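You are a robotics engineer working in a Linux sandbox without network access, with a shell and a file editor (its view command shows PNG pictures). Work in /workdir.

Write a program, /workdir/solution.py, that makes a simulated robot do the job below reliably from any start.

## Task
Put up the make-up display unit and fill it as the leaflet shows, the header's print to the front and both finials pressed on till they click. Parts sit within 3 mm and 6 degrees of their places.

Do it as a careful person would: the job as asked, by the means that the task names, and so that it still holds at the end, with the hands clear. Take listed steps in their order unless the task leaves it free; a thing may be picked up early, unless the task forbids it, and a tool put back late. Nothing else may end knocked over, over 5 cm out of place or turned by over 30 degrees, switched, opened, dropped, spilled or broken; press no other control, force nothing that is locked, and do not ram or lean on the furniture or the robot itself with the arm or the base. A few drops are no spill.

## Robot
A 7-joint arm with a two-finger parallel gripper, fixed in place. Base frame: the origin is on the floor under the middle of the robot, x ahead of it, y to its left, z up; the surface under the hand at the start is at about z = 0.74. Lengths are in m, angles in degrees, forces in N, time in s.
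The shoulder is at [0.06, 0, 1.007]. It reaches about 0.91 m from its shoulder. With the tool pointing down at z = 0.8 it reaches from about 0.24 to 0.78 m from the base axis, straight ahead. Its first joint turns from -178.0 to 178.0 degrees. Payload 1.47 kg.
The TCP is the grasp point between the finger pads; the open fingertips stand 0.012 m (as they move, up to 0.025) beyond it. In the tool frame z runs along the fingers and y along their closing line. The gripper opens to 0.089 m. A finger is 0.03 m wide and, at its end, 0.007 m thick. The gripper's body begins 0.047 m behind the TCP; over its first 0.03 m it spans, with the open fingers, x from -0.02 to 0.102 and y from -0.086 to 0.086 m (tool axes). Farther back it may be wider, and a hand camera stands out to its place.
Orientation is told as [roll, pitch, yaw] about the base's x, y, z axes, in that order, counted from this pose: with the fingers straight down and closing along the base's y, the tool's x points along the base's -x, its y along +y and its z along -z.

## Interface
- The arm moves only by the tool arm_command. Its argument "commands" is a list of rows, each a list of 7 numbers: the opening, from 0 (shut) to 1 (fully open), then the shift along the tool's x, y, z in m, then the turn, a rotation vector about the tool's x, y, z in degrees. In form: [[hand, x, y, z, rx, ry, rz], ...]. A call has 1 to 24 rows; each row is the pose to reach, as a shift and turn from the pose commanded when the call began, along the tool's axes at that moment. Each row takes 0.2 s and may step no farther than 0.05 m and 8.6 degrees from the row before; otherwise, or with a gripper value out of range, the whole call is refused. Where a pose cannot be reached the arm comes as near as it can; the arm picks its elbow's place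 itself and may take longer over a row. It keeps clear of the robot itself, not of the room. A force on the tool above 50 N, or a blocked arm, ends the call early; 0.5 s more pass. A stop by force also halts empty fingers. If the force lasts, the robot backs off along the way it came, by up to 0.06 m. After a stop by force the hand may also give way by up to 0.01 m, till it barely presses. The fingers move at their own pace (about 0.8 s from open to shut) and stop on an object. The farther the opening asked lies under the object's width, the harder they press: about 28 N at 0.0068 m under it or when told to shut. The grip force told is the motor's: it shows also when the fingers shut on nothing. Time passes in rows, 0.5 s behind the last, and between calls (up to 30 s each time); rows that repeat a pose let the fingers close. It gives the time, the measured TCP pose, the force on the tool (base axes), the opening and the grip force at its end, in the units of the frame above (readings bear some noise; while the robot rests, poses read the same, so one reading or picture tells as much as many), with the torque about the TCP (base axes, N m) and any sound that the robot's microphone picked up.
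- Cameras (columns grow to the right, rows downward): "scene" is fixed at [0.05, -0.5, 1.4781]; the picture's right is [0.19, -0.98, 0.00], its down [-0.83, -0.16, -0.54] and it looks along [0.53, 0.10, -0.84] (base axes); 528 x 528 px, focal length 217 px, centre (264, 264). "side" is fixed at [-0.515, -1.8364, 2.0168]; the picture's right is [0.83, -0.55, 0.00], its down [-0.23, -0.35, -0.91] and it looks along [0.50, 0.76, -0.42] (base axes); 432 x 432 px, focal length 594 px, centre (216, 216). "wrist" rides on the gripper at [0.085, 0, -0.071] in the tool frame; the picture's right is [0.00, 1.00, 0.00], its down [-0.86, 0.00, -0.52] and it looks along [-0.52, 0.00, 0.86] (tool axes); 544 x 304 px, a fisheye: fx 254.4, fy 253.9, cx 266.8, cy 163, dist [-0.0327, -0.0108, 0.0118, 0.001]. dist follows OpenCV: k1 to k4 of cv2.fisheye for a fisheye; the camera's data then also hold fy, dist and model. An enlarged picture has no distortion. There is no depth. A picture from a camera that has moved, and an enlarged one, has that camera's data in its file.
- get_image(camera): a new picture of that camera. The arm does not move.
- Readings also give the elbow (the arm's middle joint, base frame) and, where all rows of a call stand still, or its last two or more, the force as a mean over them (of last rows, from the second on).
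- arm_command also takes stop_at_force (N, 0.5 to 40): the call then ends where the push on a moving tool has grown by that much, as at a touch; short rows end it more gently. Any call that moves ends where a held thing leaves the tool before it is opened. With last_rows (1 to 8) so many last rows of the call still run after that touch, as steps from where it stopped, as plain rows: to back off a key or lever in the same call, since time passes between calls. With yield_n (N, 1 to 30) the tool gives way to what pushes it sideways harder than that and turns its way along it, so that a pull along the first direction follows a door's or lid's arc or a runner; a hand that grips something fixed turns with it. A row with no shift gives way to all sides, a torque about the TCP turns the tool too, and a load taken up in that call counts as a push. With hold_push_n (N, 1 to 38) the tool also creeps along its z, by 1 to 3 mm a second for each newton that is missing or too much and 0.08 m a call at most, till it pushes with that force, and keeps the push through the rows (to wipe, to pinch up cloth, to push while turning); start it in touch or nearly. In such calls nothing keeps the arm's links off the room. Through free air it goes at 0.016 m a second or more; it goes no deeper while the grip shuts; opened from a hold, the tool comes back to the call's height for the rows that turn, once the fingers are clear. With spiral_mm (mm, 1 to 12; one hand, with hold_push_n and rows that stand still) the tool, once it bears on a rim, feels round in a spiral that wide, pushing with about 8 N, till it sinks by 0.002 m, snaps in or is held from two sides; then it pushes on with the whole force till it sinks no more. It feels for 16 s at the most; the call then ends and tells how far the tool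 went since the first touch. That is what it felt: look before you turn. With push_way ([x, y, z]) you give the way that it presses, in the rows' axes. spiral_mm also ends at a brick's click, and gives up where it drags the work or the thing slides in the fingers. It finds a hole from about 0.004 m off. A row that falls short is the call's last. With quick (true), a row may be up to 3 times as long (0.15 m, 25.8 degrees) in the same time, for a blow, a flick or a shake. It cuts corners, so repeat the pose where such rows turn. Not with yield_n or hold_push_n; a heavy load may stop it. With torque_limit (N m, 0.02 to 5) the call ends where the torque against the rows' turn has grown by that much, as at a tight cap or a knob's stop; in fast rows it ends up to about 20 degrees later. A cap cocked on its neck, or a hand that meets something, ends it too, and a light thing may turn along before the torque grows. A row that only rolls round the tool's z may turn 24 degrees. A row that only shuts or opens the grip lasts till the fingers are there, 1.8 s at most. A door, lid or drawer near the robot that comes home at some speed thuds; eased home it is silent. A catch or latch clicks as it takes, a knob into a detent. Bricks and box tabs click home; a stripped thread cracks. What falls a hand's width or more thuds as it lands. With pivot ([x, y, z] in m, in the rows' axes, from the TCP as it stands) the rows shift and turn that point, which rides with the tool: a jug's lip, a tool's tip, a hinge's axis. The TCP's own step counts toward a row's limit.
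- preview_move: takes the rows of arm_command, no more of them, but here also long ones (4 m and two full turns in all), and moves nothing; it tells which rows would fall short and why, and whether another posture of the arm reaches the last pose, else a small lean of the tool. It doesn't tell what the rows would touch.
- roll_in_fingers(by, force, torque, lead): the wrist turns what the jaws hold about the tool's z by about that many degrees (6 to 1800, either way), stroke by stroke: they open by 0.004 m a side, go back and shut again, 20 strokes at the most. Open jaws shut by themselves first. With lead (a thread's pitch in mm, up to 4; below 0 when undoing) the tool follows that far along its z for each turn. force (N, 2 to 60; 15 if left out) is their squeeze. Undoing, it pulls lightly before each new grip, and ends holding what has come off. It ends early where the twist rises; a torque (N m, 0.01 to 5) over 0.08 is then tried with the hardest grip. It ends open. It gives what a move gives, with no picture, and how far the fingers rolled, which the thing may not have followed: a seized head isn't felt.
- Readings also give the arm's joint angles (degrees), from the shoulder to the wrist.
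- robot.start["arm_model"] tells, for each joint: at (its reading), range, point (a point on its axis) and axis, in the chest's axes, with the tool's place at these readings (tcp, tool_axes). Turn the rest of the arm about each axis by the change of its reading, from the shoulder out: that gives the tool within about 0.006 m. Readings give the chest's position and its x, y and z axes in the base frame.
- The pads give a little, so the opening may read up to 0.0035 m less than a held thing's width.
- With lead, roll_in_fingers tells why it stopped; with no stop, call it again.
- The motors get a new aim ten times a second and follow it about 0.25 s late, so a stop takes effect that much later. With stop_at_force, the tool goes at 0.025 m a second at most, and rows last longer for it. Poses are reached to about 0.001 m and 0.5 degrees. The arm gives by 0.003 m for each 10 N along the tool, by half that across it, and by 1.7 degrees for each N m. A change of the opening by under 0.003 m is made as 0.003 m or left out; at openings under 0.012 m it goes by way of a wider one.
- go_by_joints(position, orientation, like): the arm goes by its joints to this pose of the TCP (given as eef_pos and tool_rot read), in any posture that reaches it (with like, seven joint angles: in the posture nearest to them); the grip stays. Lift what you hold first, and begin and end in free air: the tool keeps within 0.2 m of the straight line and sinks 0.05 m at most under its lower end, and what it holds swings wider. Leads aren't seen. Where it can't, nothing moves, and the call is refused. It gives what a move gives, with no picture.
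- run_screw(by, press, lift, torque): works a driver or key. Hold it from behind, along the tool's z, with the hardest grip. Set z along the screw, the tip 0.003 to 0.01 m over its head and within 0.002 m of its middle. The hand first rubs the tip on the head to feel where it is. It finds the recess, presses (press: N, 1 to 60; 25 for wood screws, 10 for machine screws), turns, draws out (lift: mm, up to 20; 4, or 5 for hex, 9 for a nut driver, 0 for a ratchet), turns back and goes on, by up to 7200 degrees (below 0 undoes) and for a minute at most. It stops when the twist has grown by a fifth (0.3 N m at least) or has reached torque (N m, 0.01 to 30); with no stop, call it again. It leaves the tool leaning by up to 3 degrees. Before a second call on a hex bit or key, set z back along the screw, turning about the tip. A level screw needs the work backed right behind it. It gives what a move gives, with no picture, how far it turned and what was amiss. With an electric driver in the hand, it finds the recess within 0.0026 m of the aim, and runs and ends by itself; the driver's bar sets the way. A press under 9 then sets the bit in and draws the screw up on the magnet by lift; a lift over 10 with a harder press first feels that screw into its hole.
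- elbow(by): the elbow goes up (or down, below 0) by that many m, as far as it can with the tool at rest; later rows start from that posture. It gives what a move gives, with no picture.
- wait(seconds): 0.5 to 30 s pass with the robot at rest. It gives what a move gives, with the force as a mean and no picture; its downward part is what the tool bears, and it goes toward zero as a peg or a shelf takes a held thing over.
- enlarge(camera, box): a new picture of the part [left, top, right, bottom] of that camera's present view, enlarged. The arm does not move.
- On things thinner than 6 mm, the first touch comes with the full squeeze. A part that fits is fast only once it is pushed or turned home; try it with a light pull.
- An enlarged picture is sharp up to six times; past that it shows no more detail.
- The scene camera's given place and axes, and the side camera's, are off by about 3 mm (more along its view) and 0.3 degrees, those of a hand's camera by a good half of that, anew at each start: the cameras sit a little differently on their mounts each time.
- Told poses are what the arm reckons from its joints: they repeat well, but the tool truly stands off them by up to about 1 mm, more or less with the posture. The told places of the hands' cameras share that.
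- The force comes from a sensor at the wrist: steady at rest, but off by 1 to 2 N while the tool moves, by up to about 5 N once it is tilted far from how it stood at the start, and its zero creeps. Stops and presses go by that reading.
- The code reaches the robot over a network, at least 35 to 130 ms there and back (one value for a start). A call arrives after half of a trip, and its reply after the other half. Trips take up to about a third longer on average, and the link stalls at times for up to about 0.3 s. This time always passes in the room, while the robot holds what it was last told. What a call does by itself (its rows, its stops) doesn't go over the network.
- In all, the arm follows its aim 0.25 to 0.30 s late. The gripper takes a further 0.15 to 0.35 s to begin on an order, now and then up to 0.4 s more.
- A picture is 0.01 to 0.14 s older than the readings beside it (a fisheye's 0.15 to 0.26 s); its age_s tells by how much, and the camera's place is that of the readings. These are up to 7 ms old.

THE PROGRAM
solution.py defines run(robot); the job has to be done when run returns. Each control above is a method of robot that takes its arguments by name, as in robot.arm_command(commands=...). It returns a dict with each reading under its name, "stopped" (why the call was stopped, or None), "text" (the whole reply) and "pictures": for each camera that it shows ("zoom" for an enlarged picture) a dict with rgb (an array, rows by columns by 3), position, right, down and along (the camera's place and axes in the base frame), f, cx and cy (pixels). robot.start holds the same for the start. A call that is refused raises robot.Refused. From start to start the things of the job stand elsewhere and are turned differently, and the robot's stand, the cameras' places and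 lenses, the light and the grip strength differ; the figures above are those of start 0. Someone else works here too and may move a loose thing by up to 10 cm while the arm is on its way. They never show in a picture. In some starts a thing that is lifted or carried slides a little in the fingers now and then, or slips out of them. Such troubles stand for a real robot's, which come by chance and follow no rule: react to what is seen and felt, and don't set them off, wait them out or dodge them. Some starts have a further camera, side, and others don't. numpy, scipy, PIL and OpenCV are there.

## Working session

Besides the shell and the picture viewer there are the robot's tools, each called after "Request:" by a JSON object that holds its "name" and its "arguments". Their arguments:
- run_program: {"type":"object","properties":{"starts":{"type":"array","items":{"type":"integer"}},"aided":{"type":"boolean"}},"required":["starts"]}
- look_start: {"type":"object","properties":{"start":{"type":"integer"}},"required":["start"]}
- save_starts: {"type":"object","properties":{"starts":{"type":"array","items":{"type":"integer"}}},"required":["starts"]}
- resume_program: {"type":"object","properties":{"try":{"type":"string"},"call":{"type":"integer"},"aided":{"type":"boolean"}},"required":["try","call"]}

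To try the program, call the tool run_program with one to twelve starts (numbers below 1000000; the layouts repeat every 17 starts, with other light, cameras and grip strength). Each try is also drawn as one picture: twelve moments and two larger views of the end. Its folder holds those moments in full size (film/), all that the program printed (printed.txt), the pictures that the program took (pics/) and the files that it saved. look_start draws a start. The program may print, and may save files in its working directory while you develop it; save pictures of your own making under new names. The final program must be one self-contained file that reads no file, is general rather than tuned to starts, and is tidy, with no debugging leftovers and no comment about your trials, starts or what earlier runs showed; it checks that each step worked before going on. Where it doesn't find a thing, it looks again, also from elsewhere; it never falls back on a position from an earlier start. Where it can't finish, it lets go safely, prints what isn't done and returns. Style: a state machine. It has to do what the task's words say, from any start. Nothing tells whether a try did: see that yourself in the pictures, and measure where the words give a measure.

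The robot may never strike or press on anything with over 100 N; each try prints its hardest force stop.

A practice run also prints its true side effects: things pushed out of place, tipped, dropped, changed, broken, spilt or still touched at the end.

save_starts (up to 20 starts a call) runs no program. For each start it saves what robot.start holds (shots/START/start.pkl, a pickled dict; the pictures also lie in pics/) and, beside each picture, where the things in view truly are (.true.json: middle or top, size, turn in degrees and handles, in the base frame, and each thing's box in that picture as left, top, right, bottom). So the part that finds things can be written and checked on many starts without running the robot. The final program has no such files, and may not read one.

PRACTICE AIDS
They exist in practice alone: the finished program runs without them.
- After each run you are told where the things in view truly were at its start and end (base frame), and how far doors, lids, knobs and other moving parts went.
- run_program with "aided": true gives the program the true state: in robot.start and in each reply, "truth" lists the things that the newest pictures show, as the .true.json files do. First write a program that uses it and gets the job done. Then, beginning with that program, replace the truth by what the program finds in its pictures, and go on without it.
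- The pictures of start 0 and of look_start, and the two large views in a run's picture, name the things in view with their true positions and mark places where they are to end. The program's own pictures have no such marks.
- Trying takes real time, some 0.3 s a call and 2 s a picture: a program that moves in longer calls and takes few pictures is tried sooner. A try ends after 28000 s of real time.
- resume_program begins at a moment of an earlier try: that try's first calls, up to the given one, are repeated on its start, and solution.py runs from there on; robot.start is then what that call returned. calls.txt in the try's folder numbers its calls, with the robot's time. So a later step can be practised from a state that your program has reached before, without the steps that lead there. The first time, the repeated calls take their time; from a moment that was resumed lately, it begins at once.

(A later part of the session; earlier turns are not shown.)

```bash
cd /workdir && cat src/50_reach.py src/55_plan.py
```

```text
# ------------------------------------------------------------- the arm's reach

SHOULDER = np.array([0.06, 0, 1.007])
UPPER_ARM, FOREARM = np.array([0.293, 0.0525]), np.array([0.3425, 0.0775])  # along and across
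WRIST_BACK, WRIST_ASIDE = 0.247, 0.076
STRETCH = (0.26, 0.641)  # from the shoulder to the wrist
MOST_DRAW = 4.5  # how far the hand may lean to get over the edge of its reach
FINGERS_DOWN = pose(axes=np.diag([-1.0, 1, -1]))
Posture = namedtuple("Posture", "angles stretch wrist")


def posture(tool):
    """The arm's joint angles for tool poses, with the elbow up."""
    z = tool[..., :3, 2]
    flange = place_of(tool) - WRIST_BACK * z - SHOULDER
    upper, lower = np.linalg.norm(UPPER_ARM), np.linalg.norm(FOREARM)
    bends = np.arctan2(*UPPER_ARM[::-1]), np.arctan2(*FOREARM[::-1])
    forearm = unit(flange * [1, 1, 0])
    for _ in range(12):
        aside = unit(forearm - dot(forearm, z)[..., None] * z)
        wrist = flange - WRIST_ASIDE * aside
        stretch, q1 = np.linalg.norm(wrist, axis=-1), np.arctan2(wrist[..., 1], wrist[..., 0])
        q2 = (np.arccos(wrist[..., 2] / stretch) - bends[0]
              - np.arccos(np.clip((upper ** 2 + stretch ** 2 - lower ** 2) / (2 * upper * stretch), -1, 1)))
        q4 = np.arccos(np.clip((stretch ** 2 - upper ** 2 - lower ** 2) / (2 * upper * lower), -1, 1)) + sum(bends)
        forearm = np.sin(q2 + q4)[..., None] * heading(np.degrees(q1)) + np.cos(q2 + q4)[..., None] * Z
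    axis4, axis6 = heading(np.degrees(q1) + 90), unit(np.cross(forearm, z))
    q5 = np.arctan2(dot(np.cross(axis4, axis6), forearm), dot(axis4, axis6))
    q6 = np.arccos(np.clip(dot(forearm, z), -1, 1))
    q7 = np.arctan2(-dot(aside, tool[..., :3, 1]), dot(aside, tool[..., :3, 0]))
    return Posture(np.degrees(np.stack([q1, q2, 0 * q1, q4, q5, q6, q7], -1)), stretch, wrist + SHOULDER)


def reachable(tool, spare=0.0):
    """Whether the arm gets there; spare (0 to 1) keeps it further from its limits."""
    angles, stretch, _ = posture(tool)
    return ((stretch > STRETCH[0] + 0.02 * spare) & (stretch < STRETCH[1] - 0.004 * spare)
            & (np.abs(angles[..., 4]) < 110 - 15 * spare) & (np.abs(angles[..., 5] - 90) < 75 - 7 * spare)
            & (np.abs(angles[..., 6]) < 160 - 15 * spare))


def drawn_in(tools, foot=(0, 0, 0)):
    """Leans the poses that are just out of reach toward the shoulder, about a point in the tool's axes."""
    pivots = apply(tools, np.array([foot]))[..., 0, :]
    _, stretch, wrist = posture(tools)
    lever = np.maximum(wrist[..., 2] - pivots[..., 2], 0.1)
    angle = np.clip(np.degrees((stretch - STRETCH[1] + 0.004) / lever), 0, MOST_DRAW)
    return turned_about(tools, pivots, angle[..., None] * unit(np.cross(Z, SHOULDER - wrist)))


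def leaning(lean, twist):
    """The tool's turn from its lean off the vertical (a rotation vector) and its twist about that."""
    return turn(lean) @ turn(np.multiply.outer(twist, Z)) @ FINGERS_DOWN


def lean_and_twist(tool):
    """The twist is counted so that going from one to another never winds the last joint up."""
    lean = swing(-Z, tool[:3, 2])
    outward = bearing(place_of(tool) - SHOULDER)
    return lean, outward + (bearing((turn(-lean) @ tool)[:3, 1]) - 90 - outward) % 360


def line(start, goal, step, angle):
    """Poses on the straight way to a goal, without the start."""
    (lean_a, twist_a), (lean_b, twist_b) = lean_and_twist(start), lean_and_twist(goal)
    way = place_of(goal) - place_of(start)
    count = int(max(np.linalg.norm(way) / step, np.hypot(np.linalg.norm(lean_b - lean_a), twist_b - twist_a) / angle))
    s = np.arange(1, count + 2) / (count + 1)
    return shifted(leaning(lean_a + np.outer(s, lean_b - lean_a), twist_a + s * (twist_b - twist_a)),
                   place_of(start) + np.outer(s, way))


def looking(eye, target, top):
    """The tool pose that has the camera at eye looking at target, with the picture's top toward a bearing."""
    along = unit(np.subtract(target, eye))
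    right = unit(np.cross(along, heading(top)))
    return pose(eye, np.column_stack([right, np.cross(along, right), along])) @ inverse(CAMERA_MOUNT)


# --------------------------------------------------------- room for the hand

CELL = 0.001
MAP = np.array([[0.1, -0.8], [1.15, 0.8]])
# Room to the side and underneath (mm) and what having it is worth. The first is a must.
GRADES = [(1, 1, 0), (2.5, 1.2, 3), (4, 1.2, 2), (7, 1.5, 1.2), (11, 2, 0.6)]
BODY_ROOM = 4 * MM  # more room under all but the fingers
TRAVEL_ROOM = [(22, 20), (11, 10)]
WRIST_RADIUS = 0.065


def cells(points):
    return np.clip(np.rint((points[..., :2] - MAP[0]) / CELL), 0, np.rint((MAP[1] - MAP[0]) / CELL)).astype(np.int32)


@lru_cache(maxsize=100)
def top_view(thing):
    """The cells that a thing covers and the heights of its top there."""
    low, high = cells(thing.corners.min(0) - CELL), cells(thing.corners.max(0) + CELL) + 1
    grid = np.moveaxis(np.mgrid[low[0]:high[0], low[1]:high[1]], 0, -1) * CELL + MAP[0]
    back, sky = inverse(thing.pose), 2.0
    starts = apply(back, np.c_[grid.reshape(-1, 2), np.full(grid.size // 2, sky)])
    heights = sky - thing.shape.first_hit(starts, -back[:3, 2])
    return np.s_[low[0]:high[0], low[1]:high[1]], heights.reshape(grid.shape[:2]).astype(np.float32)


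@lru_cache(maxsize=None)
def surface(shape):
    """Points all over a shape, closer together near its origin's level."""
    points = []
    for s in shape.solids:
        step = np.clip(0.06 * (abs(s.centre[2]) + s.half.max()), 3.5 * MM, 10 * MM)
        ticks = [np.linspace(-1, 1, int(2 * h / step) + 2) for h in s.half]
        grid = np.stack(np.meshgrid(*ticks), -1).reshape(-1, 3)
        grid = grid[np.abs(grid).max(1) == 1]
        if s.round:
            grid[:, :2] /= np.maximum(np.hypot(*grid.T[:2]), 1)[:, None]
        points.append(s.centre + s.half * grid)
    points = np.vstack(points)
    return points[shape.distance(points) > -0.2 * MM]


@lru_cache(maxsize=None)
def hand_points(opening, shut):
    """Points on the hand as it goes from one opening to another."""
    fingers = surface(hand_shape(shut))
    return np.vstack([surface(hand_shape(opening)), fingers[fingers[:, 2] > -0.015]])


class Relief:
    """How high things stand over each spot of the table. What is above that has a free way up."""

    def __init__(self, scene, *left_out):
        heights = np.full(cells(MAP[1]) + 1, TABLE_Z, np.float32)
        np.maximum.at(heights, tuple(cells(scene.heap).T), scene.heap[:, 2])
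        heights = cv2.dilate(heights, np.ones((round(HEAP_CELL / CELL),) * 2))
        for thing in scene.besides(*left_out):
            window, top = top_view(thing)
            heights[window] = np.maximum(heights[window], top)
        self._grown = {0: heights}

    def grown(self, radius):
        """The heights with everything widened by a radius in mm."""
        if radius not in self._grown:
            known = max(r for r in self._grown if r < radius)
            more = min(radius - known, 6)
            ticks = np.arange(-int(more), int(more) + 1)
            disc = np.hypot(ticks, ticks[:, None]) <= more + 0.3
            self._grown[known + more] = cv2.dilate(self._grown[known], disc.astype(np.uint8))
            return self.grown(radius)
        return self._grown[radius]

    def lack(self, tools, points, rooms, extra=0.0):
        """For each room (side, under) and pose: by how much the points would have to rise to have it."""
        maps, out = [self.grown(side) for side, *_ in rooms], []
        for chunk in np.array_split(tools, len(tools) // 100 + 1):
            world = apply(chunk, points)
            index = cells(world) @ np.array([maps[0].shape[1], 1], np.int32)
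            out.append([(heights.take(index) - world[..., 2] + extra).max(-1) + room[1] * MM
                        for heights, room in zip(maps, rooms)])
        return np.concatenate(out, axis=1)

    def grade(self, tools, points):
        """A mark for the room that the hand has at these poses; -inf where it has none."""
        roomy = self.lack(tools, points, GRADES, BODY_ROOM * (points[:, 2] < -0.02)) < 0
        wrists = posture(tools).wrist
        free = wrists[:, 2] - WRIST_RADIUS > self.grown(50)[tuple(cells(wrists).T)]
        return np.where(roomy[0] & free, np.array(GRADES)[:, 2] @ roomy, -np.inf)

    def route(self, start, goal, points, floor):
        """Poses from above the start to above the goal that take the points over everything; or None.

        Where the arm's reach allows it, they also keep over the floor.
        """
        middle = (place_of(start) + place_of(goal)) / 2
        (_, twist_a), (_, twist_b) = lean_and_twist(start), lean_and_twist(goal)
        detours = [shifted(leaning(np.zeros(3), (twist_a + twist_b) / 2),
                           heading(bearing(middle)) * out + middle[2] * Z) for out in (0.5, 0.6, 0.42)]
        for room, level in zip(TRAVEL_ROOM[:1] + TRAVEL_ROOM, (floor, TABLE_Z, TABLE_Z)):
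            for stops in [[start, goal]] + [[start, detour, goal] for detour in detours]:
                path = np.concatenate([start[None]] + [line(a, b, 0.012, 4) for a, b in zip(stops, stops[1:])])
                rise = np.maximum(self.lack(path, points, [room])[0], level - apply(path, points)[..., 2].min(-1))
                path[:, 2, 3] = arch(path[:, 2, 3] + np.maximum(rise, 0))
                if reachable(drawn_in(path[1:])).all() and np.abs(np.diff(posture(path).angles, axis=0)).max() < 45:
                    return path
        return None


def arch(heights):
    """The lowest curve without a dip that lies over the heights."""
    i, j, k = np.ogrid[(slice(len(heights)),) * 3]
    chords = heights[j] + (heights[k] - heights[j]) * (i - j) / np.maximum(k - j, 1)
    return np.where((j <= i) & (i <= k), chords, 0).max((1, 2))


# ------------------------------------------------------------ planning grasps

# A way to take a kind of thing (mm): the bearing of the closing line and the width along it, the heights
# between which the pads bear, how far under the top the fingertips may end, and shifts to the side.
Purchase = namedtuple("Purchase", "bearing width span depths offsets")
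PURCHASES = {
    "rail": [Purchase(90, 35, (0, 31), (13, 18), (0, -15, 15, -30, 30))],
    "lipstick": [Purchase(0, 19, (35, 73), (14, 24, 32, 40), (0,)), Purchase(0, 18.5, (1, 33), (50, 62, 72), (0,))],
    "bottle": [Purchase(0, 22.6, (60, 86), (16, 25, 33), (0,)), Purchase(0, 29, (3, 53), (55, 65, 75), (0,))],
    "pot": [Purchase(0, 37, (1, 24), (10, 12, 18, 25, 30), (0,))],
    "post": [Purchase(90, 18, (0, 134), (24, 36, 55), (0,)), Purchase(0, 22, (0, 134), (24, 36, 55), (0,))],
    "header": [Purchase(b, 4, (0, 99), (22, 32), (0, -20, 20, -40, 40)) for b in (90, 270)],
    "finial": [Purchase(0, 24.5, (0.5, 14.4), (15, 17.5, 23.5, 28), (0,))],
}
PAD_HALF, PAD_LENGTH = 13.5 * MM, 35 * MM
SLACK_OPENING = 9 * MM  # how much wider than the thing the fingers open
LOOK_HEIGHT = 0.045
STEADY_LEAN = 30  # a part goes into its seat only if the fingers lean on it no more than this
ROOMY, FAIR = 8.0, 2.0  # marks of moves

Hold = namedtuple("Hold", "grip width lean cost")  # grip: the tool's pose in the thing's axes
Move = namedtuple("Move", "thing hold pick place seat mark")  # without a seat the thing is only set down


def opening_for(hold):
    return max(hold.width + SLACK_OPENING, 15 * MM)


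def hand_around(hold):
    return hand_points(opening_for(hold), hold.width)


@lru_cache(maxsize=None)
def holds(kind):
    """All the ways to have a kind of thing between the pads."""
    shape, found = SHAPES[kind], []
    for bearing_, width, span, depths, offsets in PURCHASES[kind]:
        hand, tip = surface(hand_shape(width * MM)), fingertip(width * MM)
        top = pose(shape.height * Z) @ turn((bearing_ - 90) * Z) @ FINGERS_DOWN
        leans = range(-30, 31, 15) if len(offsets) > 1 else range(-150, 151, 15)
        for lean, over, depth, offset in product(leans, (15.5, 11, 7, 4), depths, offsets):
            if over < 15.5 and (lean == 0 or len(offsets) > 1):
                continue
            cos, sin = np.abs(heading(lean)[:2])
            fingertips = np.array([offset + np.sign(lean) * (over - 15.5 * cos), 0, depth - 15.5 * sin]) * MM
            grip = top @ pose(fingertips) @ turn(lean * Y) @ pose(-tip * Z)
            axis = np.outer(np.arange(*span), Z * MM) + offset * MM * top[:3, 0]
            x, _, z = apply(inverse(grip), axis).T
            contact = axis[(np.abs(x) < PAD_HALF) & (z < tip) & (z > tip - PAD_LENGTH)]
            room = shape.distance(apply(grip, hand)) - np.where(hand[:, 2] < tip - PAD_LENGTH - 5 * MM, 5 * MM, -MM)
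            if len(contact) >= 7 and room.min() > 0:
                lever = np.linalg.norm((contact.mean(0) - shape.middle) * [1, 1, sin])
                found.append(Hold(grip, width * MM, abs(lean), 12 / min(len(contact), 24) + lever / (0.01 if offset else 0.02)))
    return found


def approach(tool, height):
    """The tool's pose this far back on its way down, which runs between the fingers' faces."""
    closing = tool[..., :3, 1]
    return shifted(tool, height * unit(Z - closing[..., 2:] * closing))


def marks(tools, points, carried, relief):
    """How good these poses are for the hand, and the points that it carries, to come down to; -inf if it can't."""
    out = np.full(len(tools), -np.inf)
    lean, slope = angle_between(tools[:, :3, 2], -Z), np.abs(angle_between(tools[:, :3, 1], Z) - 90)
    index = np.flatnonzero((lean < 95) & (slope < 47) & reachable(tools, 1))
    out[index] = np.minimum(relief.grade(tools[index], points),
                            relief.grade(approach(tools[index], 0.02), points[::3]))
    index = np.flatnonzero(np.isfinite(out))
    sight = np.linspace(place_of(CAMERA_MOUNT), carried.mean(0), 40)[:-8]
    out[index] -= 1.5 * (relief.lack(tools[index], sight, [(7, -10)])[0] > 0)
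    rise = relief.lack(tools[index], np.vstack([points[::3], carried]), TRAVEL_ROOM[-1:])[0]
    if len(index):
        raised = approach(tools[index], np.maximum(rise, LOOK_HEIGHT)[:, None])
        out[index[~reachable(drawn_in(raised), 0.5)]] = -np.inf
    angles, stretch, _ = posture(tools)
    return (out - lean / 20 - slope / 8 - (np.abs(angles[:, 6]) / 110) ** 2
            - np.maximum(stretch - 0.6, 0) * 20 - np.maximum(np.abs(angles[:, 4]) - 45, 0) / 30)


def best_pose(frames, hold, shape, relief):
    """The best of the tool poses that have this hold on a thing at one of the frames, and its mark."""
    tools = frames @ hold.grip
    grades = marks(tools, hand_around(hold), apply(inverse(hold.grip), surface(shape)[::3]), relief)
    return tools[grades.argmax()], grades.max()


def picks(thing, relief, leans):
    """(mark, hold, tool pose) for each hold that can be had on the thing as it is."""
    frame = thing.pose
    if not thing.shape.symmetry and thing.tilt > 1:
        frame = turned_like(thing.shape, frame, pose(axes=np.column_stack(
            [level := unit(np.cross(Z, frame[:3, 2])), np.cross(frame[:3, 2], level), frame[:3, 2]])))
    found = []
    for hold in holds(thing.kind):
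        if leans[0] <= hold.lean <= leans[1]:
            tool, mark = best_pose(frame @ equal_turns(thing.shape), hold, thing.shape, relief)
            if np.isfinite(mark):
                found.append((mark - hold.cost, hold, tool))
    return found


def best_move(thing, options, frames, relief, seat=None):
    """The best way to take the thing by one of the options to one of the frames; or None."""
    best = None
    for mark, hold, pick in sorted(options, key=lambda option: -option[0]):
        if best and mark + sum(grade[2] for grade in GRADES) < best.mark:
            break
        place, more = best_pose(frames, hold, thing.shape, relief)
        if np.isfinite(more) and (best is None or mark + more > best.mark):
            best = Move(thing, hold, pick, place, seat, mark + more)
    return best


def free_spots(scene, relief, near, radius, count=6):
    """Flat places on the table or a mat with much room around them."""
    coarse, every = relief.grown(4)[::5, ::5], 5 * CELL
    spots = np.dstack([np.moveaxis(np.indices(coarse.shape), 0, -1) * every + MAP[0], coarse])
    inside = ((spots[..., :2] > scene.table[0] + 0.03) & (spots[..., :2] < scene.table[1] - 0.03)).all(-1)
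    low = coarse < TABLE_Z + (MAT_TOP + 2) * MM
    even = cv2.morphologyEx(coarse, cv2.MORPH_GRADIENT, np.ones((3, 3))) < 2 * MM
    flat = ndimage.distance_transform_edt(inside & low & even) * every > radius + 0.012
    out = np.linalg.norm(spots[..., :2] - SHOULDER[:2], axis=-1)
    worth = (np.minimum(ndimage.distance_transform_edt(low) * every, 0.09) - 0.5 * np.maximum(np.abs(out - 0.51) - 0.07, 0)
             - 0.1 * np.linalg.norm(spots - near, axis=-1))
    spots, worth, picked = spots[flat], worth[flat], []
    while len(picked) < count and len(spots):
        picked.append(spots[worth.argmax()])
        far = np.linalg.norm(spots - picked[-1], axis=1) > 0.08
        spots, worth = spots[far], worth[far]
    return np.reshape(picked, (-1, 3))


def resting_poses(shape, spots, stances):
    """Poses of a shape that rests in each of the stances with its middle over each of the spots."""
    frames = stances.reshape(-1, 4, 4) @ pose(-shape.middle)
    frames[:, 2, 3] -= lowest(shape, frames)
    return (pose(spots)[:, None] @ frames).reshape(-1, 4, 4)


def is_blocked(scene, thing, seat):
    """Whether another thing lies over a seat."""
    relief = Relief(scene, thing.name, "base", *(carrier.name for carrier in scene.carriers(seat)))
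    return relief.lack(scene.seat_pose(seat)[None], surface(thing.shape), [(0, -5)]).max() > 0


def plan_seating(scene, thing, seat):
    if is_blocked(scene, thing, seat):
        return None
    relief = Relief(scene, thing.name)
    leans = (0, 90 if thing.kind == "finial" else STEADY_LEAN)
    options = [(mark - hold.lean / 10, hold, pick) for mark, hold, pick in picks(thing, relief, leans)]
    return best_move(thing, options, scene.seat_pose(seat) @ equal_turns(thing.shape), relief, seat)


def plan_standing(scene, thing):
    """The move that stands a thing on a free spot."""
    relief, shape = Relief(scene, thing.name), thing.shape
    spots = free_spots(scene, relief, thing.middle, np.hypot(*shape.corners.T[:2]).max())
    frames = resting_poses(shape, spots, turn(np.arange(0, 360, 20)[:, None] * Z))
    return best_move(thing, picks(thing, relief, (0, 90)), frames, relief)


def plan_laying(scene, thing):
    """The move that lays a thing down where it can be stood up; that is easiest with its top outward."""
    relief, shape = Relief(scene, thing.name), thing.shape
    options, best = picks(thing, relief, (0, 180)), None
    spots = free_spots(scene, relief, thing.middle, shape.radius) if options else []
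    for spot, angle in product(spots, (90, -90, 45, -45, 0)):
        stances = (turn((bearing(spot - SHOULDER) + angle + 90) * Z) @ turn(90 * X)
                   @ turn(np.arange(0, 360, 90)[:, None] * Z))
        move = best_move(thing, options, resting_poses(shape, spot[None], stances), relief)
        then = move and plan_standing(scene, thing.at(move.place @ inverse(move.hold.grip)))
        if then and (best is None or min(move.mark, then.mark) > best.mark):
            best = move._replace(mark=min(move.mark, then.mark))
            if best.mark > 2 * FAIR:
                break
    return best


def plan_clearing(scene, thing, loose):
    """The move that takes a neighbour out of the way of a thing."""
    def order(other):
        frees = bool(picks(thing, Relief(scene, thing.name, other.name), (0, 180)))
        return not frees, np.linalg.norm(other.middle - thing.middle)

    near = [other for other in loose if other is not thing and other.kind != "header"
            and np.linalg.norm(other.middle - thing.middle) < 0.09 + other.shape.radius]
    return next(filter(None, (plan_standing(scene, other) or plan_laying(scene, other)
                              for other in sorted(near, key=order))), None)


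def plan_pressing(scene, seat):
    """The move that sets the shut fingertips on the top of what sits in a seat; leaning ones bear with their edge."""
    thing = scene.occupant(seat)
    frames = scene.seat_pose(seat) @ equal_turns(thing.shape)
    for lean in (0, 6, -6, 12, -12, 20, -20):
        bearing_point = np.array([-np.sign(lean) * (PAD_HALF - 3 * MM), 0, fingertip(0)])
        hold = Hold(pose(thing.shape.height * Z) @ FINGERS_DOWN @ turn(lean * Y) @ pose(-bearing_point), 0.0, lean, 0)
        tool, mark = best_pose(frames, hold, thing.shape, Relief(scene, thing.name))
        if np.isfinite(mark):
            return Move(thing, hold, tool, tool, seat, mark)
    return None
```

```bash
cd /workdir && cat src/60_arm.py src/45_scene.py
```

```text
# ------------------------------------------------------------- moving the arm

ROW_STEP, ROW_TURN, MOST_ROWS = 0.046, 8.0, 24
CLEAR_HEIGHT = 1.1
PRESS_STEP = 3 * MM
ELBOW_DRIFT = 20  # of the third joint, before the posture is put right


class Trouble(Exception):
    """Something isn't as it should be; the text says what."""


class Arm:
    def __init__(self, robot):
        self.robot, self.reply, self.mount = robot, robot.start, CAMERA_MOUNT
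        self.opening = FULL_OPENING
        self.grip = None  # the tool's pose in the axes of the thing that it holds
        self.clicks = 0  # heard so far
        self._lens = None

    @property
    def tool(self):
        axes = Rotation.from_euler("xyz", self.reply["tool_rot"], degrees=True).as_matrix()
        return pose(self.reply["eef_pos"], axes) @ FINGERS_DOWN

    @property
    def width(self):
        return self.reply["gripper_width"]

    def rows(self, poses, **options):
        """One call through these poses; tells whether it got to the last one unhindered."""
        steps = inverse(self.tool) @ np.asarray(poses)
        rows = np.c_[np.full(len(steps), self.opening / FULL_OPENING), place_of(steps), turn_of(steps)]
        self.reply = self.robot.arm_command(commands=rows.tolist(), **options)
        self.clicks += any(sound in str(self.reply.get("heard")) for sound in ("snap", "click"))
        distance, angle = apart(self.tool, poses[-1])
        return not self.reply["stopped"] and distance < 0.006 and angle < 2.5

    def follow(self, path, step=ROW_STEP, rest=0, **options):
        """Goes along a path of poses that lie close together."""
        while True:
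            picked, last = [], self.tool
            while len(picked) < MOST_ROWS - rest and len(path):
                distance, angle = apart(last, path[:60])
                count = max(1, np.logical_and.accumulate((distance <= step) & (angle <= ROW_TURN)).sum())
                last, path = path[count - 1], path[count:]
                picked.append(last)
            if not self.rows(picked + [last] * rest * (not len(path)), **options):
                return False
            if not len(path):
                return True

    def within_reach(self, poses):
        return drawn_in(poses, np.zeros(3) if self.grip is None else place_of(inverse(self.grip)))

    def _path(self, stops, step):
        stops = [self.tool, *stops]
        return self.within_reach(np.concatenate([line(a, b, step, 2) for a, b in zip(stops, stops[1:])]))

    def go(self, *stops, rest=0, step=ROW_STEP):
        """Goes straight from stop to stop in free air."""
        there = self.follow(self._path(stops, step / 4), step, rest)
        if not (there or self.reply["stopped"]) and apart(self.tool, stops[-1])[0] < 0.02:
            there = self.follow(self._path(stops[-1:], step / 4), step, rest)
        if not there:
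            raise Trouble(f"the arm didn't get where it should ({self.reply['stopped'] or 'it fell short'})")

    def feel(self, stops, force, step, rest=0):
        """Creeps from stop to stop till it is there or touches; tells whether it touched."""
        self.follow(self._path(stops, 0.99 * step), step, rest, stop_at_force=force)
        return bool(self.reply["stopped"])

    def worm_down(self, force):
        """Pushes down, feeling round for the hole if it bears on a rim."""
        tool = self.tool
        self.rows([tool] * 4, hold_push_n=force, spiral_mm=3, push_way=(-tool[2, :3]).tolist())

    def press(self, most):
        """Pushes down harder step by step till it clicks, and lets up again; tells whether it clicked.

        The arm gives under the load, also sideways, so each step aims at the first place anew.
        """
        start, clicks, zero = self.tool, self.clicks, self.reply["wrist_force"][2]
        wound = np.eye(4)  # how far the commanded pose has got ahead of the tool
        for _ in range(MOST_ROWS):
            goal = shifted(start, (self.tool[2, 3] - start[2, 3] - PRESS_STEP) * Z)
            wound = wound @ inverse(self.tool) @ goal
            self.rows([goal] * 2)
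            if (self.clicks > clicks or self.reply["stopped"] or self.reply["wrist_force"][2] - zero > most
                    or start[2, 3] - self.tool[2, 3] > 0.016):
                break
        if not self.reply["stopped"]:
            self.rows(line(self.tool, self.tool @ inverse(wound), 0.01, 2))
        return self.clicks > clicks

    def open_to(self, opening):
        self.opening = opening
        self.rows([self.tool])

    def withdraw(self):
        """Goes up and then in toward the shoulder, each as far as the arm can."""
        self.follow(line(self.tool, shifted(self.tool, max(CLEAR_HEIGHT - self.tool[2, 3], 0) * Z), 0.01, 2))
        inner = 0.45 * heading(bearing(place_of(self.tool))) + CLEAR_HEIGHT * Z
        self.follow(line(self.tool, shifted(self.tool, inner - place_of(self.tool)), 0.01, 2))

    def jump(self, goal):
        """Goes by the joints into the posture that the plans count on, if it may. Needs free air."""
        angles = Rotation.from_matrix((goal @ FINGERS_DOWN)[:3, :3]).as_euler("xyz", degrees=True)
        try:
            self.reply = self.robot.go_by_joints(position=place_of(goal).tolist(), orientation=angles.tolist(),
                                                 like=posture(goal).angles.tolist())
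        except self.robot.Refused:
            return False
        return not self.reply["stopped"]

    def keep_elbow_up(self):
        """Straight moves let the elbow wander, till the joints reach their ends."""
        if abs(self.reply["joint angles"][2]) > ELBOW_DRIFT:
            self.reply = self.robot.elbow(by=0.2)

    def wide_view(self):
        self._lens = self.robot.get_image(camera="wrist")["pictures"]["wrist"]
        return View(self._lens, self.width, self.mount)

    def close_view(self, points=None, margin=15):
        """An enlarged picture that takes in the points, or else the whole middle of the view."""
        wide = View(self._lens, self.width, self.mount)
        wide.camera = self.tool @ self.mount
        size = np.array(wide.rgb.shape[1::-1])
        half, centre = size.min() // 2 - 2, wide.centre
        if points is not None:
            pixels = np.clip(wide.project(points), 0, size)
            half = min(half, max(48, np.ptp(pixels, axis=0).max() / 2 + margin))
            centre = (pixels.min(0) + pixels.max(0)) / 2
        centre = np.clip(centre, half, size - half)
        box = [int(v) for v in (*(centre.round() - int(half)), *(centre.round() + int(half)))]
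        return View(self.robot.enlarge(camera="wrist", box=box)["pictures"]["zoom"], self.width, self.mount)


# ------------------------------------------------------------- the whole scene

FIXTURES = [("base", "base"), ("leaflet", "leaflet"), ("first mat", "mat"), ("second mat", "mat")]
FIXTURE_KINDS = ["base", "leaflet", "mat"]
PART_KINDS = ["header", "rail", "post", "pot", "bottle", "lipstick", "finial"]  # in the order of the search
DULL_PAINTS = ("beige", "brown")  # looked for last, when what resembles them is accounted for
HEAP_CELL, HEAP_SLOPE = 0.005, 1.6
LEVELS = TABLE_Z + np.array([0, MAT_TOP, 13, 21, 48, 148]) * MM  # the table, the mats and the seats' floors
NEAR = (2, 2, 2, 3, 3, 3)  # slack of a thing that should be where it was
FLAT = (2, 2, 0.05, 0.03, 0.03, 3)  # and of one that can only slide


def inventory():
    things = ([Thing(name, SHAPES[kind], np.eye(4)) for name, kind in FIXTURES]
              + [Thing(seat.name, SHAPES[seat.kind], np.eye(4), seat.paint) for seat in SEATS])
    return sorted(things, key=lambda t: ((FIXTURE_KINDS + PART_KINDS).index(t.kind), t.paint in DULL_PAINTS))


def equal_turns(shape, step=15):
    """The turns about its own z that leave a shape as it is."""
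    return turn(np.arange(0, 360, 360 / shape.symmetry if shape.symmetry else step)[:, None] * Z)


def turned_like(shape, frame, model):
    """The pose that equals frame for this shape and is turned most like the model."""
    if not shape.symmetry:
        return pose(place_of(frame), (turn(swing(model[:3, 2], frame[:3, 2])) @ model)[:3, :3])
    frames = frame @ equal_turns(shape)
    return frames[(frames[:, :3, 0] @ model[:3, 0]).argmax()]


def levelled(frame):
    """A pose that is nearly upright, put upright and, if it is near one, on a level that things stand on."""
    off = min(LEVELS - frame[2, 3], key=abs)
    return shifted(turned_about(frame, place_of(frame), swing(frame[:3, 2], Z)), off * (abs(off) < 2.5 * MM) * Z)


def paint_seen(thing, colours, others):
    """What share of the thing's visible main colour the pictures bear out, and how much of it is in view."""
    points, normals, paints = thing.shape.skin
    main = paints == thing.shape.solids[0].paint
    points, normals = apply(thing.pose, points[main]), normals[main] @ thing.pose[:3, :3].T
    agree = seen = 0.0
    for c in colours:
        sight = unit(c.view.eye - points)
        pixels = c.view.project(points)
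        areas = np.maximum(dot(sight, normals), 0) * c.view.inside(pixels)
        if areas.any():
            areas *= ~c.view.hidden(points + sight * 2 * MM, others) * (1 - c.view.sample(c.like("glare"), pixels))
            agree += areas @ c.view.sample(c.like(thing.paint or thing.shape.solids[0].paint), pixels)
            seen += areas.sum()
    return agree / max(seen, 1e-6), seen


def print_contrast(header, views):
    """How much the brightness varies over the face of the header that should bear the print."""
    grid = np.stack(np.meshgrid(spread(80, 2), -2, 62 + spread(28, 2)), -1).reshape(-1, 3) * MM
    points, spreads = apply(header.pose, grid), []
    for view in views:
        pixels = view.project(points)
        shown = view.inside(pixels) & ~view.hidden(points, [])
        if shown.mean() > 0.5 and unit(header.middle - view.eye) @ header.pose[:3, 1] > 0.2:
            shades = view.sample(view.shade, pixels[shown]).mean(-1)
            spreads.append(np.median(shades) - np.percentile(shades, 4))
    return min(spreads, default=None)


class Scene:
    """What is known of the table and the things on it."""

    def __init__(self):
        self.things, self.table, self.grey = {}, None, None
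        self.heap = np.zeros((0, 3))
        self.rng = np.random.default_rng(0)

    def put(self, thing):
        self.things[thing.name] = thing

    def besides(self, *names):
        return [thing for name, thing in self.things.items() if name not in names]

    def with_heap_lower(self, by):
        """The cloth is lower than its outline lets it seem."""
        scene = copy(self)
        scene.heap = self.heap - by * Z
        return scene

    def missing(self):
        return [thing for thing in inventory() if thing.name not in self.things]

    def level(self, points):
        """The height of the table, the mat or the base under the points."""
        heights = np.zeros(points.shape[:-1])
        for thing in (t for t in self.things.values() if t.kind in ("mat", "base")):
            own = apply(inverse(thing.pose), points.reshape(-1, 3)).reshape(points.shape)
            for solid in (s for s in thing.shape.solids if s.paint):
                over = (np.abs(own - solid.centre) < solid.half)[..., :2].all(-1)
                heights = np.maximum(heights, over * (solid.centre + solid.half)[2])
        return TABLE_Z + heights

    # ---- seats

    def carriers(self, seat):
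        """The things that a seat is in; none while they aren't in place themselves."""
        if seat.carrier == "base":
            return [self.things["base"]]
        names = {"rail": ["rail"], "posts": ["left post", "right post"],
                 "post": [seat.name.replace("finial", "post")]}[seat.carrier]
        carriers = [self.occupant(s) for s in SEATS if s.name in names]
        return carriers if all(carriers) else []

    def seat_pose(self, seat):
        """Where a part stands when it is home."""
        frames = [turned_like(c.shape, c.pose, self.things["base"].pose) for c in self.carriers(seat)]
        if not frames:
            return None
        mouths = [apply(frame, seat.mouth[None])[0] for frame in frames]
        across = mouths[-1] - mouths[0] if len(frames) > 1 else frames[0][:3, 0]
        return pose(np.mean(mouths, axis=0) - seat.depth * Z) @ turn(bearing(across) * Z)

    def occupant(self, seat):
        """The part that sits in a seat, if it is the right one."""
        goal = self.seat_pose(seat)
        for thing in self.things.values() if goal is not None else ():
            if (thing.kind, thing.paint) == (seat.kind, seat.paint):
                distance, angle = apart(turned_like(thing.shape, thing.pose, goal), goal)
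                if distance < 7 * MM and angle < 8 and thing.pose[2, 3] - goal[2, 3] < 4 * MM:
                    return thing
        return None

    # ---- recognition

    def _colours(self, views):
        self.grey = table_grey(views)
        colours = [Colours(view, self.grey) for view in views]
        self.table = table_extent(colours)
        for c in colours:
            c.keep_to(self.table)
        return colours

    def find_base(self, views):
        colours = self._colours(views)
        result = search(inventory()[0], colours, self)
        if result:
            self.put(result.thing)
        return self.things.get("base")

    def recognise(self, views):
        """Brings everything up to date with these pictures of the whole table."""
        colours, old = self._colours(views), self.things
        self.things = {}
        for stage in (FIXTURE_KINDS, PART_KINDS):
            for thing in (t for t in old.values() if t.kind in stage):
                result = self._confirm(thing, colours, [t for t in old.values() if t is not thing])
                if result and np.abs(result.thing.corners - thing.corners).max() < 2.5 * MM:
                    self._keep(thing, colours)
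                elif result:
                    self._accept(result.thing, colours)
            for look in (self._look_at_likely_places, self._search):
                for thing in self.missing():
                    result = thing.kind in stage and look(thing, colours)
                    if result:
                        self._accept(result.thing, colours)
            self._register(close_ones(colours), old)
        self._find_holders()
        self._find_heap(colours)

    def _look_at_likely_places(self, thing, colours):
        results = [self._confirm(thing.at(frame), colours, self.besides(), SURE_FIT)
                   for frame in self._likely_poses(thing)]
        return max(filter(None, results), key=edge_merit, default=None)

    def _search(self, thing, colours):
        return search(thing, colours, self)

    def _register(self, views, old):
        """The arm's pose is a little off in each picture; this makes them agree on the things found."""
        for _ in range(2):
            for view in views:
                register(view, self.besides("leaflet"))
            for thing in self.besides("leaflet"):
                if thing is not old.get(thing.name):
                    self.put(fit(thing, views, self.besides(thing.name), 0.002, FLAT).thing)

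    def _confirm(self, thing, colours, others, share=GOOD_FIT):
        """The fit of a thing that is about where it is thought to be, or None."""
        if thing.kind == "leaflet":
            score, seen = colour_score(thing, thing.pose, colours)
            return Fit(thing, 1, 1, 1) if score > 0.4 * seen else None
        result = fit(thing, close_ones(colours), others, 0.004, NEAR if may_tumble(thing.shape) else (3, 3, 0.5, 0.2, 0.2, 2))
        painted = thing.kind == "header" or paint_seen(result.thing, colours, others)[0] > 0.15
        return result if painted and convincing(result, share) and not overlaps(result.thing, others) else None

    def _accept(self, thing, colours):
        views = close_ones(colours)
        thing = self.settled(thing, views)
        if thing.kind == "header":
            other_way = thing.at(thing.pose @ turn(180 * Z))
            front, back = print_contrast(thing, views), print_contrast(other_way, views)
            if (0.1 if back is None else back) > (0.1 if front is None else front):
                thing = other_way
        self._keep(thing, colours)

    def _keep(self, thing, colours):
        self.put(thing)
        for c in colours:
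            c.cover(thing)

    def settled(self, thing, views):
        """A thing that stands or lies about flat on the ground is put flat on it."""
        if thing.kind == "leaflet":
            return thing
        for flat in flat_poses(thing, 10, self):
            if np.abs(thing.at(flat).corners - thing.corners)[:, 2].max() < (2.5 if may_tumble(thing.shape) else 8) * MM:
                return fit(thing.at(flat), views, self.besides(thing.name), 0.002, FLAT).thing
        return thing.at(shifted(thing.pose, max(TABLE_Z - lowest(thing.shape, thing.pose), 0) * Z))

    def _holder_poses(self, kind):
        """For each mat and way round: where it would hold a post or the header."""
        places = {"post": POST_HOLDERS, "header": [HEADER_STAND]}.get(kind, [])
        return [(mat.at(frame), frame @ pose(np.array([*place, MAT_TOP]) * MM))
                for mat in self.things.values() if mat.kind == "mat"
                for frame in mat.pose @ equal_turns(mat.shape) for place in places]

    def _likely_poses(self, thing):
        seated = [self.seat_pose(seat) for seat in SEATS
                  if (seat.kind, seat.paint) == (thing.kind, thing.paint) and "base" in self.things]
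        return [frame for _, frame in self._holder_poses(thing.kind)] + [f for f in seated if f is not None]

    def _find_holders(self):
        for thing in self.besides():
            for mat, frame in self._holder_poses(thing.kind):
                if apart(frame, thing.pose)[0] < 0.01:
                    self.put(Thing(mat.name, HOLDER_MAT, mat.pose))

    def _find_heap(self, colours):
        """The top of the space that the cloth may fill: no view shows anything else through it."""
        masks = []
        for c in colours:
            cloth = cv2.morphologyEx(c.like("cloth") * c.free, cv2.MORPH_CLOSE, c.window(0.04))
            masks.append(np.maximum(cloth, 1 - c.free))
        axes = [np.arange(low, high, HEAP_CELL) for low, high in AREA.T + [[0, 0.15], [0, 0]]]
        ground = np.stack([*np.meshgrid(*axes), np.full((len(axes[1]), len(axes[0])), TABLE_Z + HEAP_CELL)], -1)
        share, seen = paint_share(ground, "cloth", colours)
        patches, _ = ndimage.label(ndimage.binary_opening((share > 0.5) & (seen > 0.5), iterations=2))
        large = (np.bincount(patches.ravel()) * HEAP_CELL ** 2 > 0.005)[patches] & (patches > 0)
        under = ndimage.binary_dilation(ndimage.binary_fill_holes(large), iterations=2)
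        self.heap = np.zeros((0, 3))
        if under.any():
            heights = np.arange(0, 0.13, HEAP_CELL)
            points = ground[under][:, None] + heights[:, None] * Z
            against = sum(c.view.sample(mask, c.view.project(points)) < 0.15 for c, mask in zip(colours, masks))
            filled, inside = np.logical_and.accumulate(against < 2, axis=1), under.copy()
            inside[under] = filled[:, 0]
            depth = ndimage.distance_transform_edt(inside)[under] * HEAP_CELL
            self.heap = points[filled & (heights < HEAP_SLOPE * depth[:, None] + 0.01)]


def calibrate(base, views, mount):
    """The base and the camera's true place on the hand, from pictures taken with the hand turned about its axis.

    The base is fitted to each picture by itself; the answer is what makes these fits agree.
    """
    start = mount
    prior = 1 / np.r_[0.05, 0.05, 0.3 * MM, np.radians([0.2, 0.2, 20]), [2 * MM] * 3, np.radians([0.2] * 3)] ** 2
    for reaches in ((0.003, 0.006, 0.012), (0.002, 0.005), (0.0015,)):
        drift = inverse(start) @ mount
        drift = np.r_[0, 0, base.pose[2, 3] - TABLE_Z, np.radians(swing(Z, base.pose[:3, 2])),
                      place_of(drift), np.radians(turn_of(drift))]
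        left, right = np.diag(prior), -prior * drift
        for view in views:
            view.mount_at(mount)
            own = max((fit(base, [view], [], reach, (10, 10, 2, 0.3, 0.3, 5)) for reach in reaches), key=edge_merit)
            if not convincing(own, SURE_FIT):
                continue
            match = match_edges(view, own.thing, visible_outline(view, own.thing, []), MM)
            gaps = match.points - apply(base.pose @ inverse(own.thing.pose), match.points)
            rows, _ = edge_equations(match, base.middle, MM / 2)
            camera_rows, weights = edge_equations(match, view.eye, MM / 2)
            rows = np.hstack([rows, -camera_rows @ np.kron(np.eye(2), view.camera[:3, :3])])
            left += 4 * rows.T @ (rows * weights[:, None])
            right += 4 * rows.T @ (weights * (match.offsets + dot(match.normals, gaps)))
        step = np.linalg.solve(left, right)
        base = base.at(nudged(base.pose, step[:6], base.middle))
        mount = mount @ nudged(np.eye(4), step[6:], np.zeros(3))
    return base, mount
```

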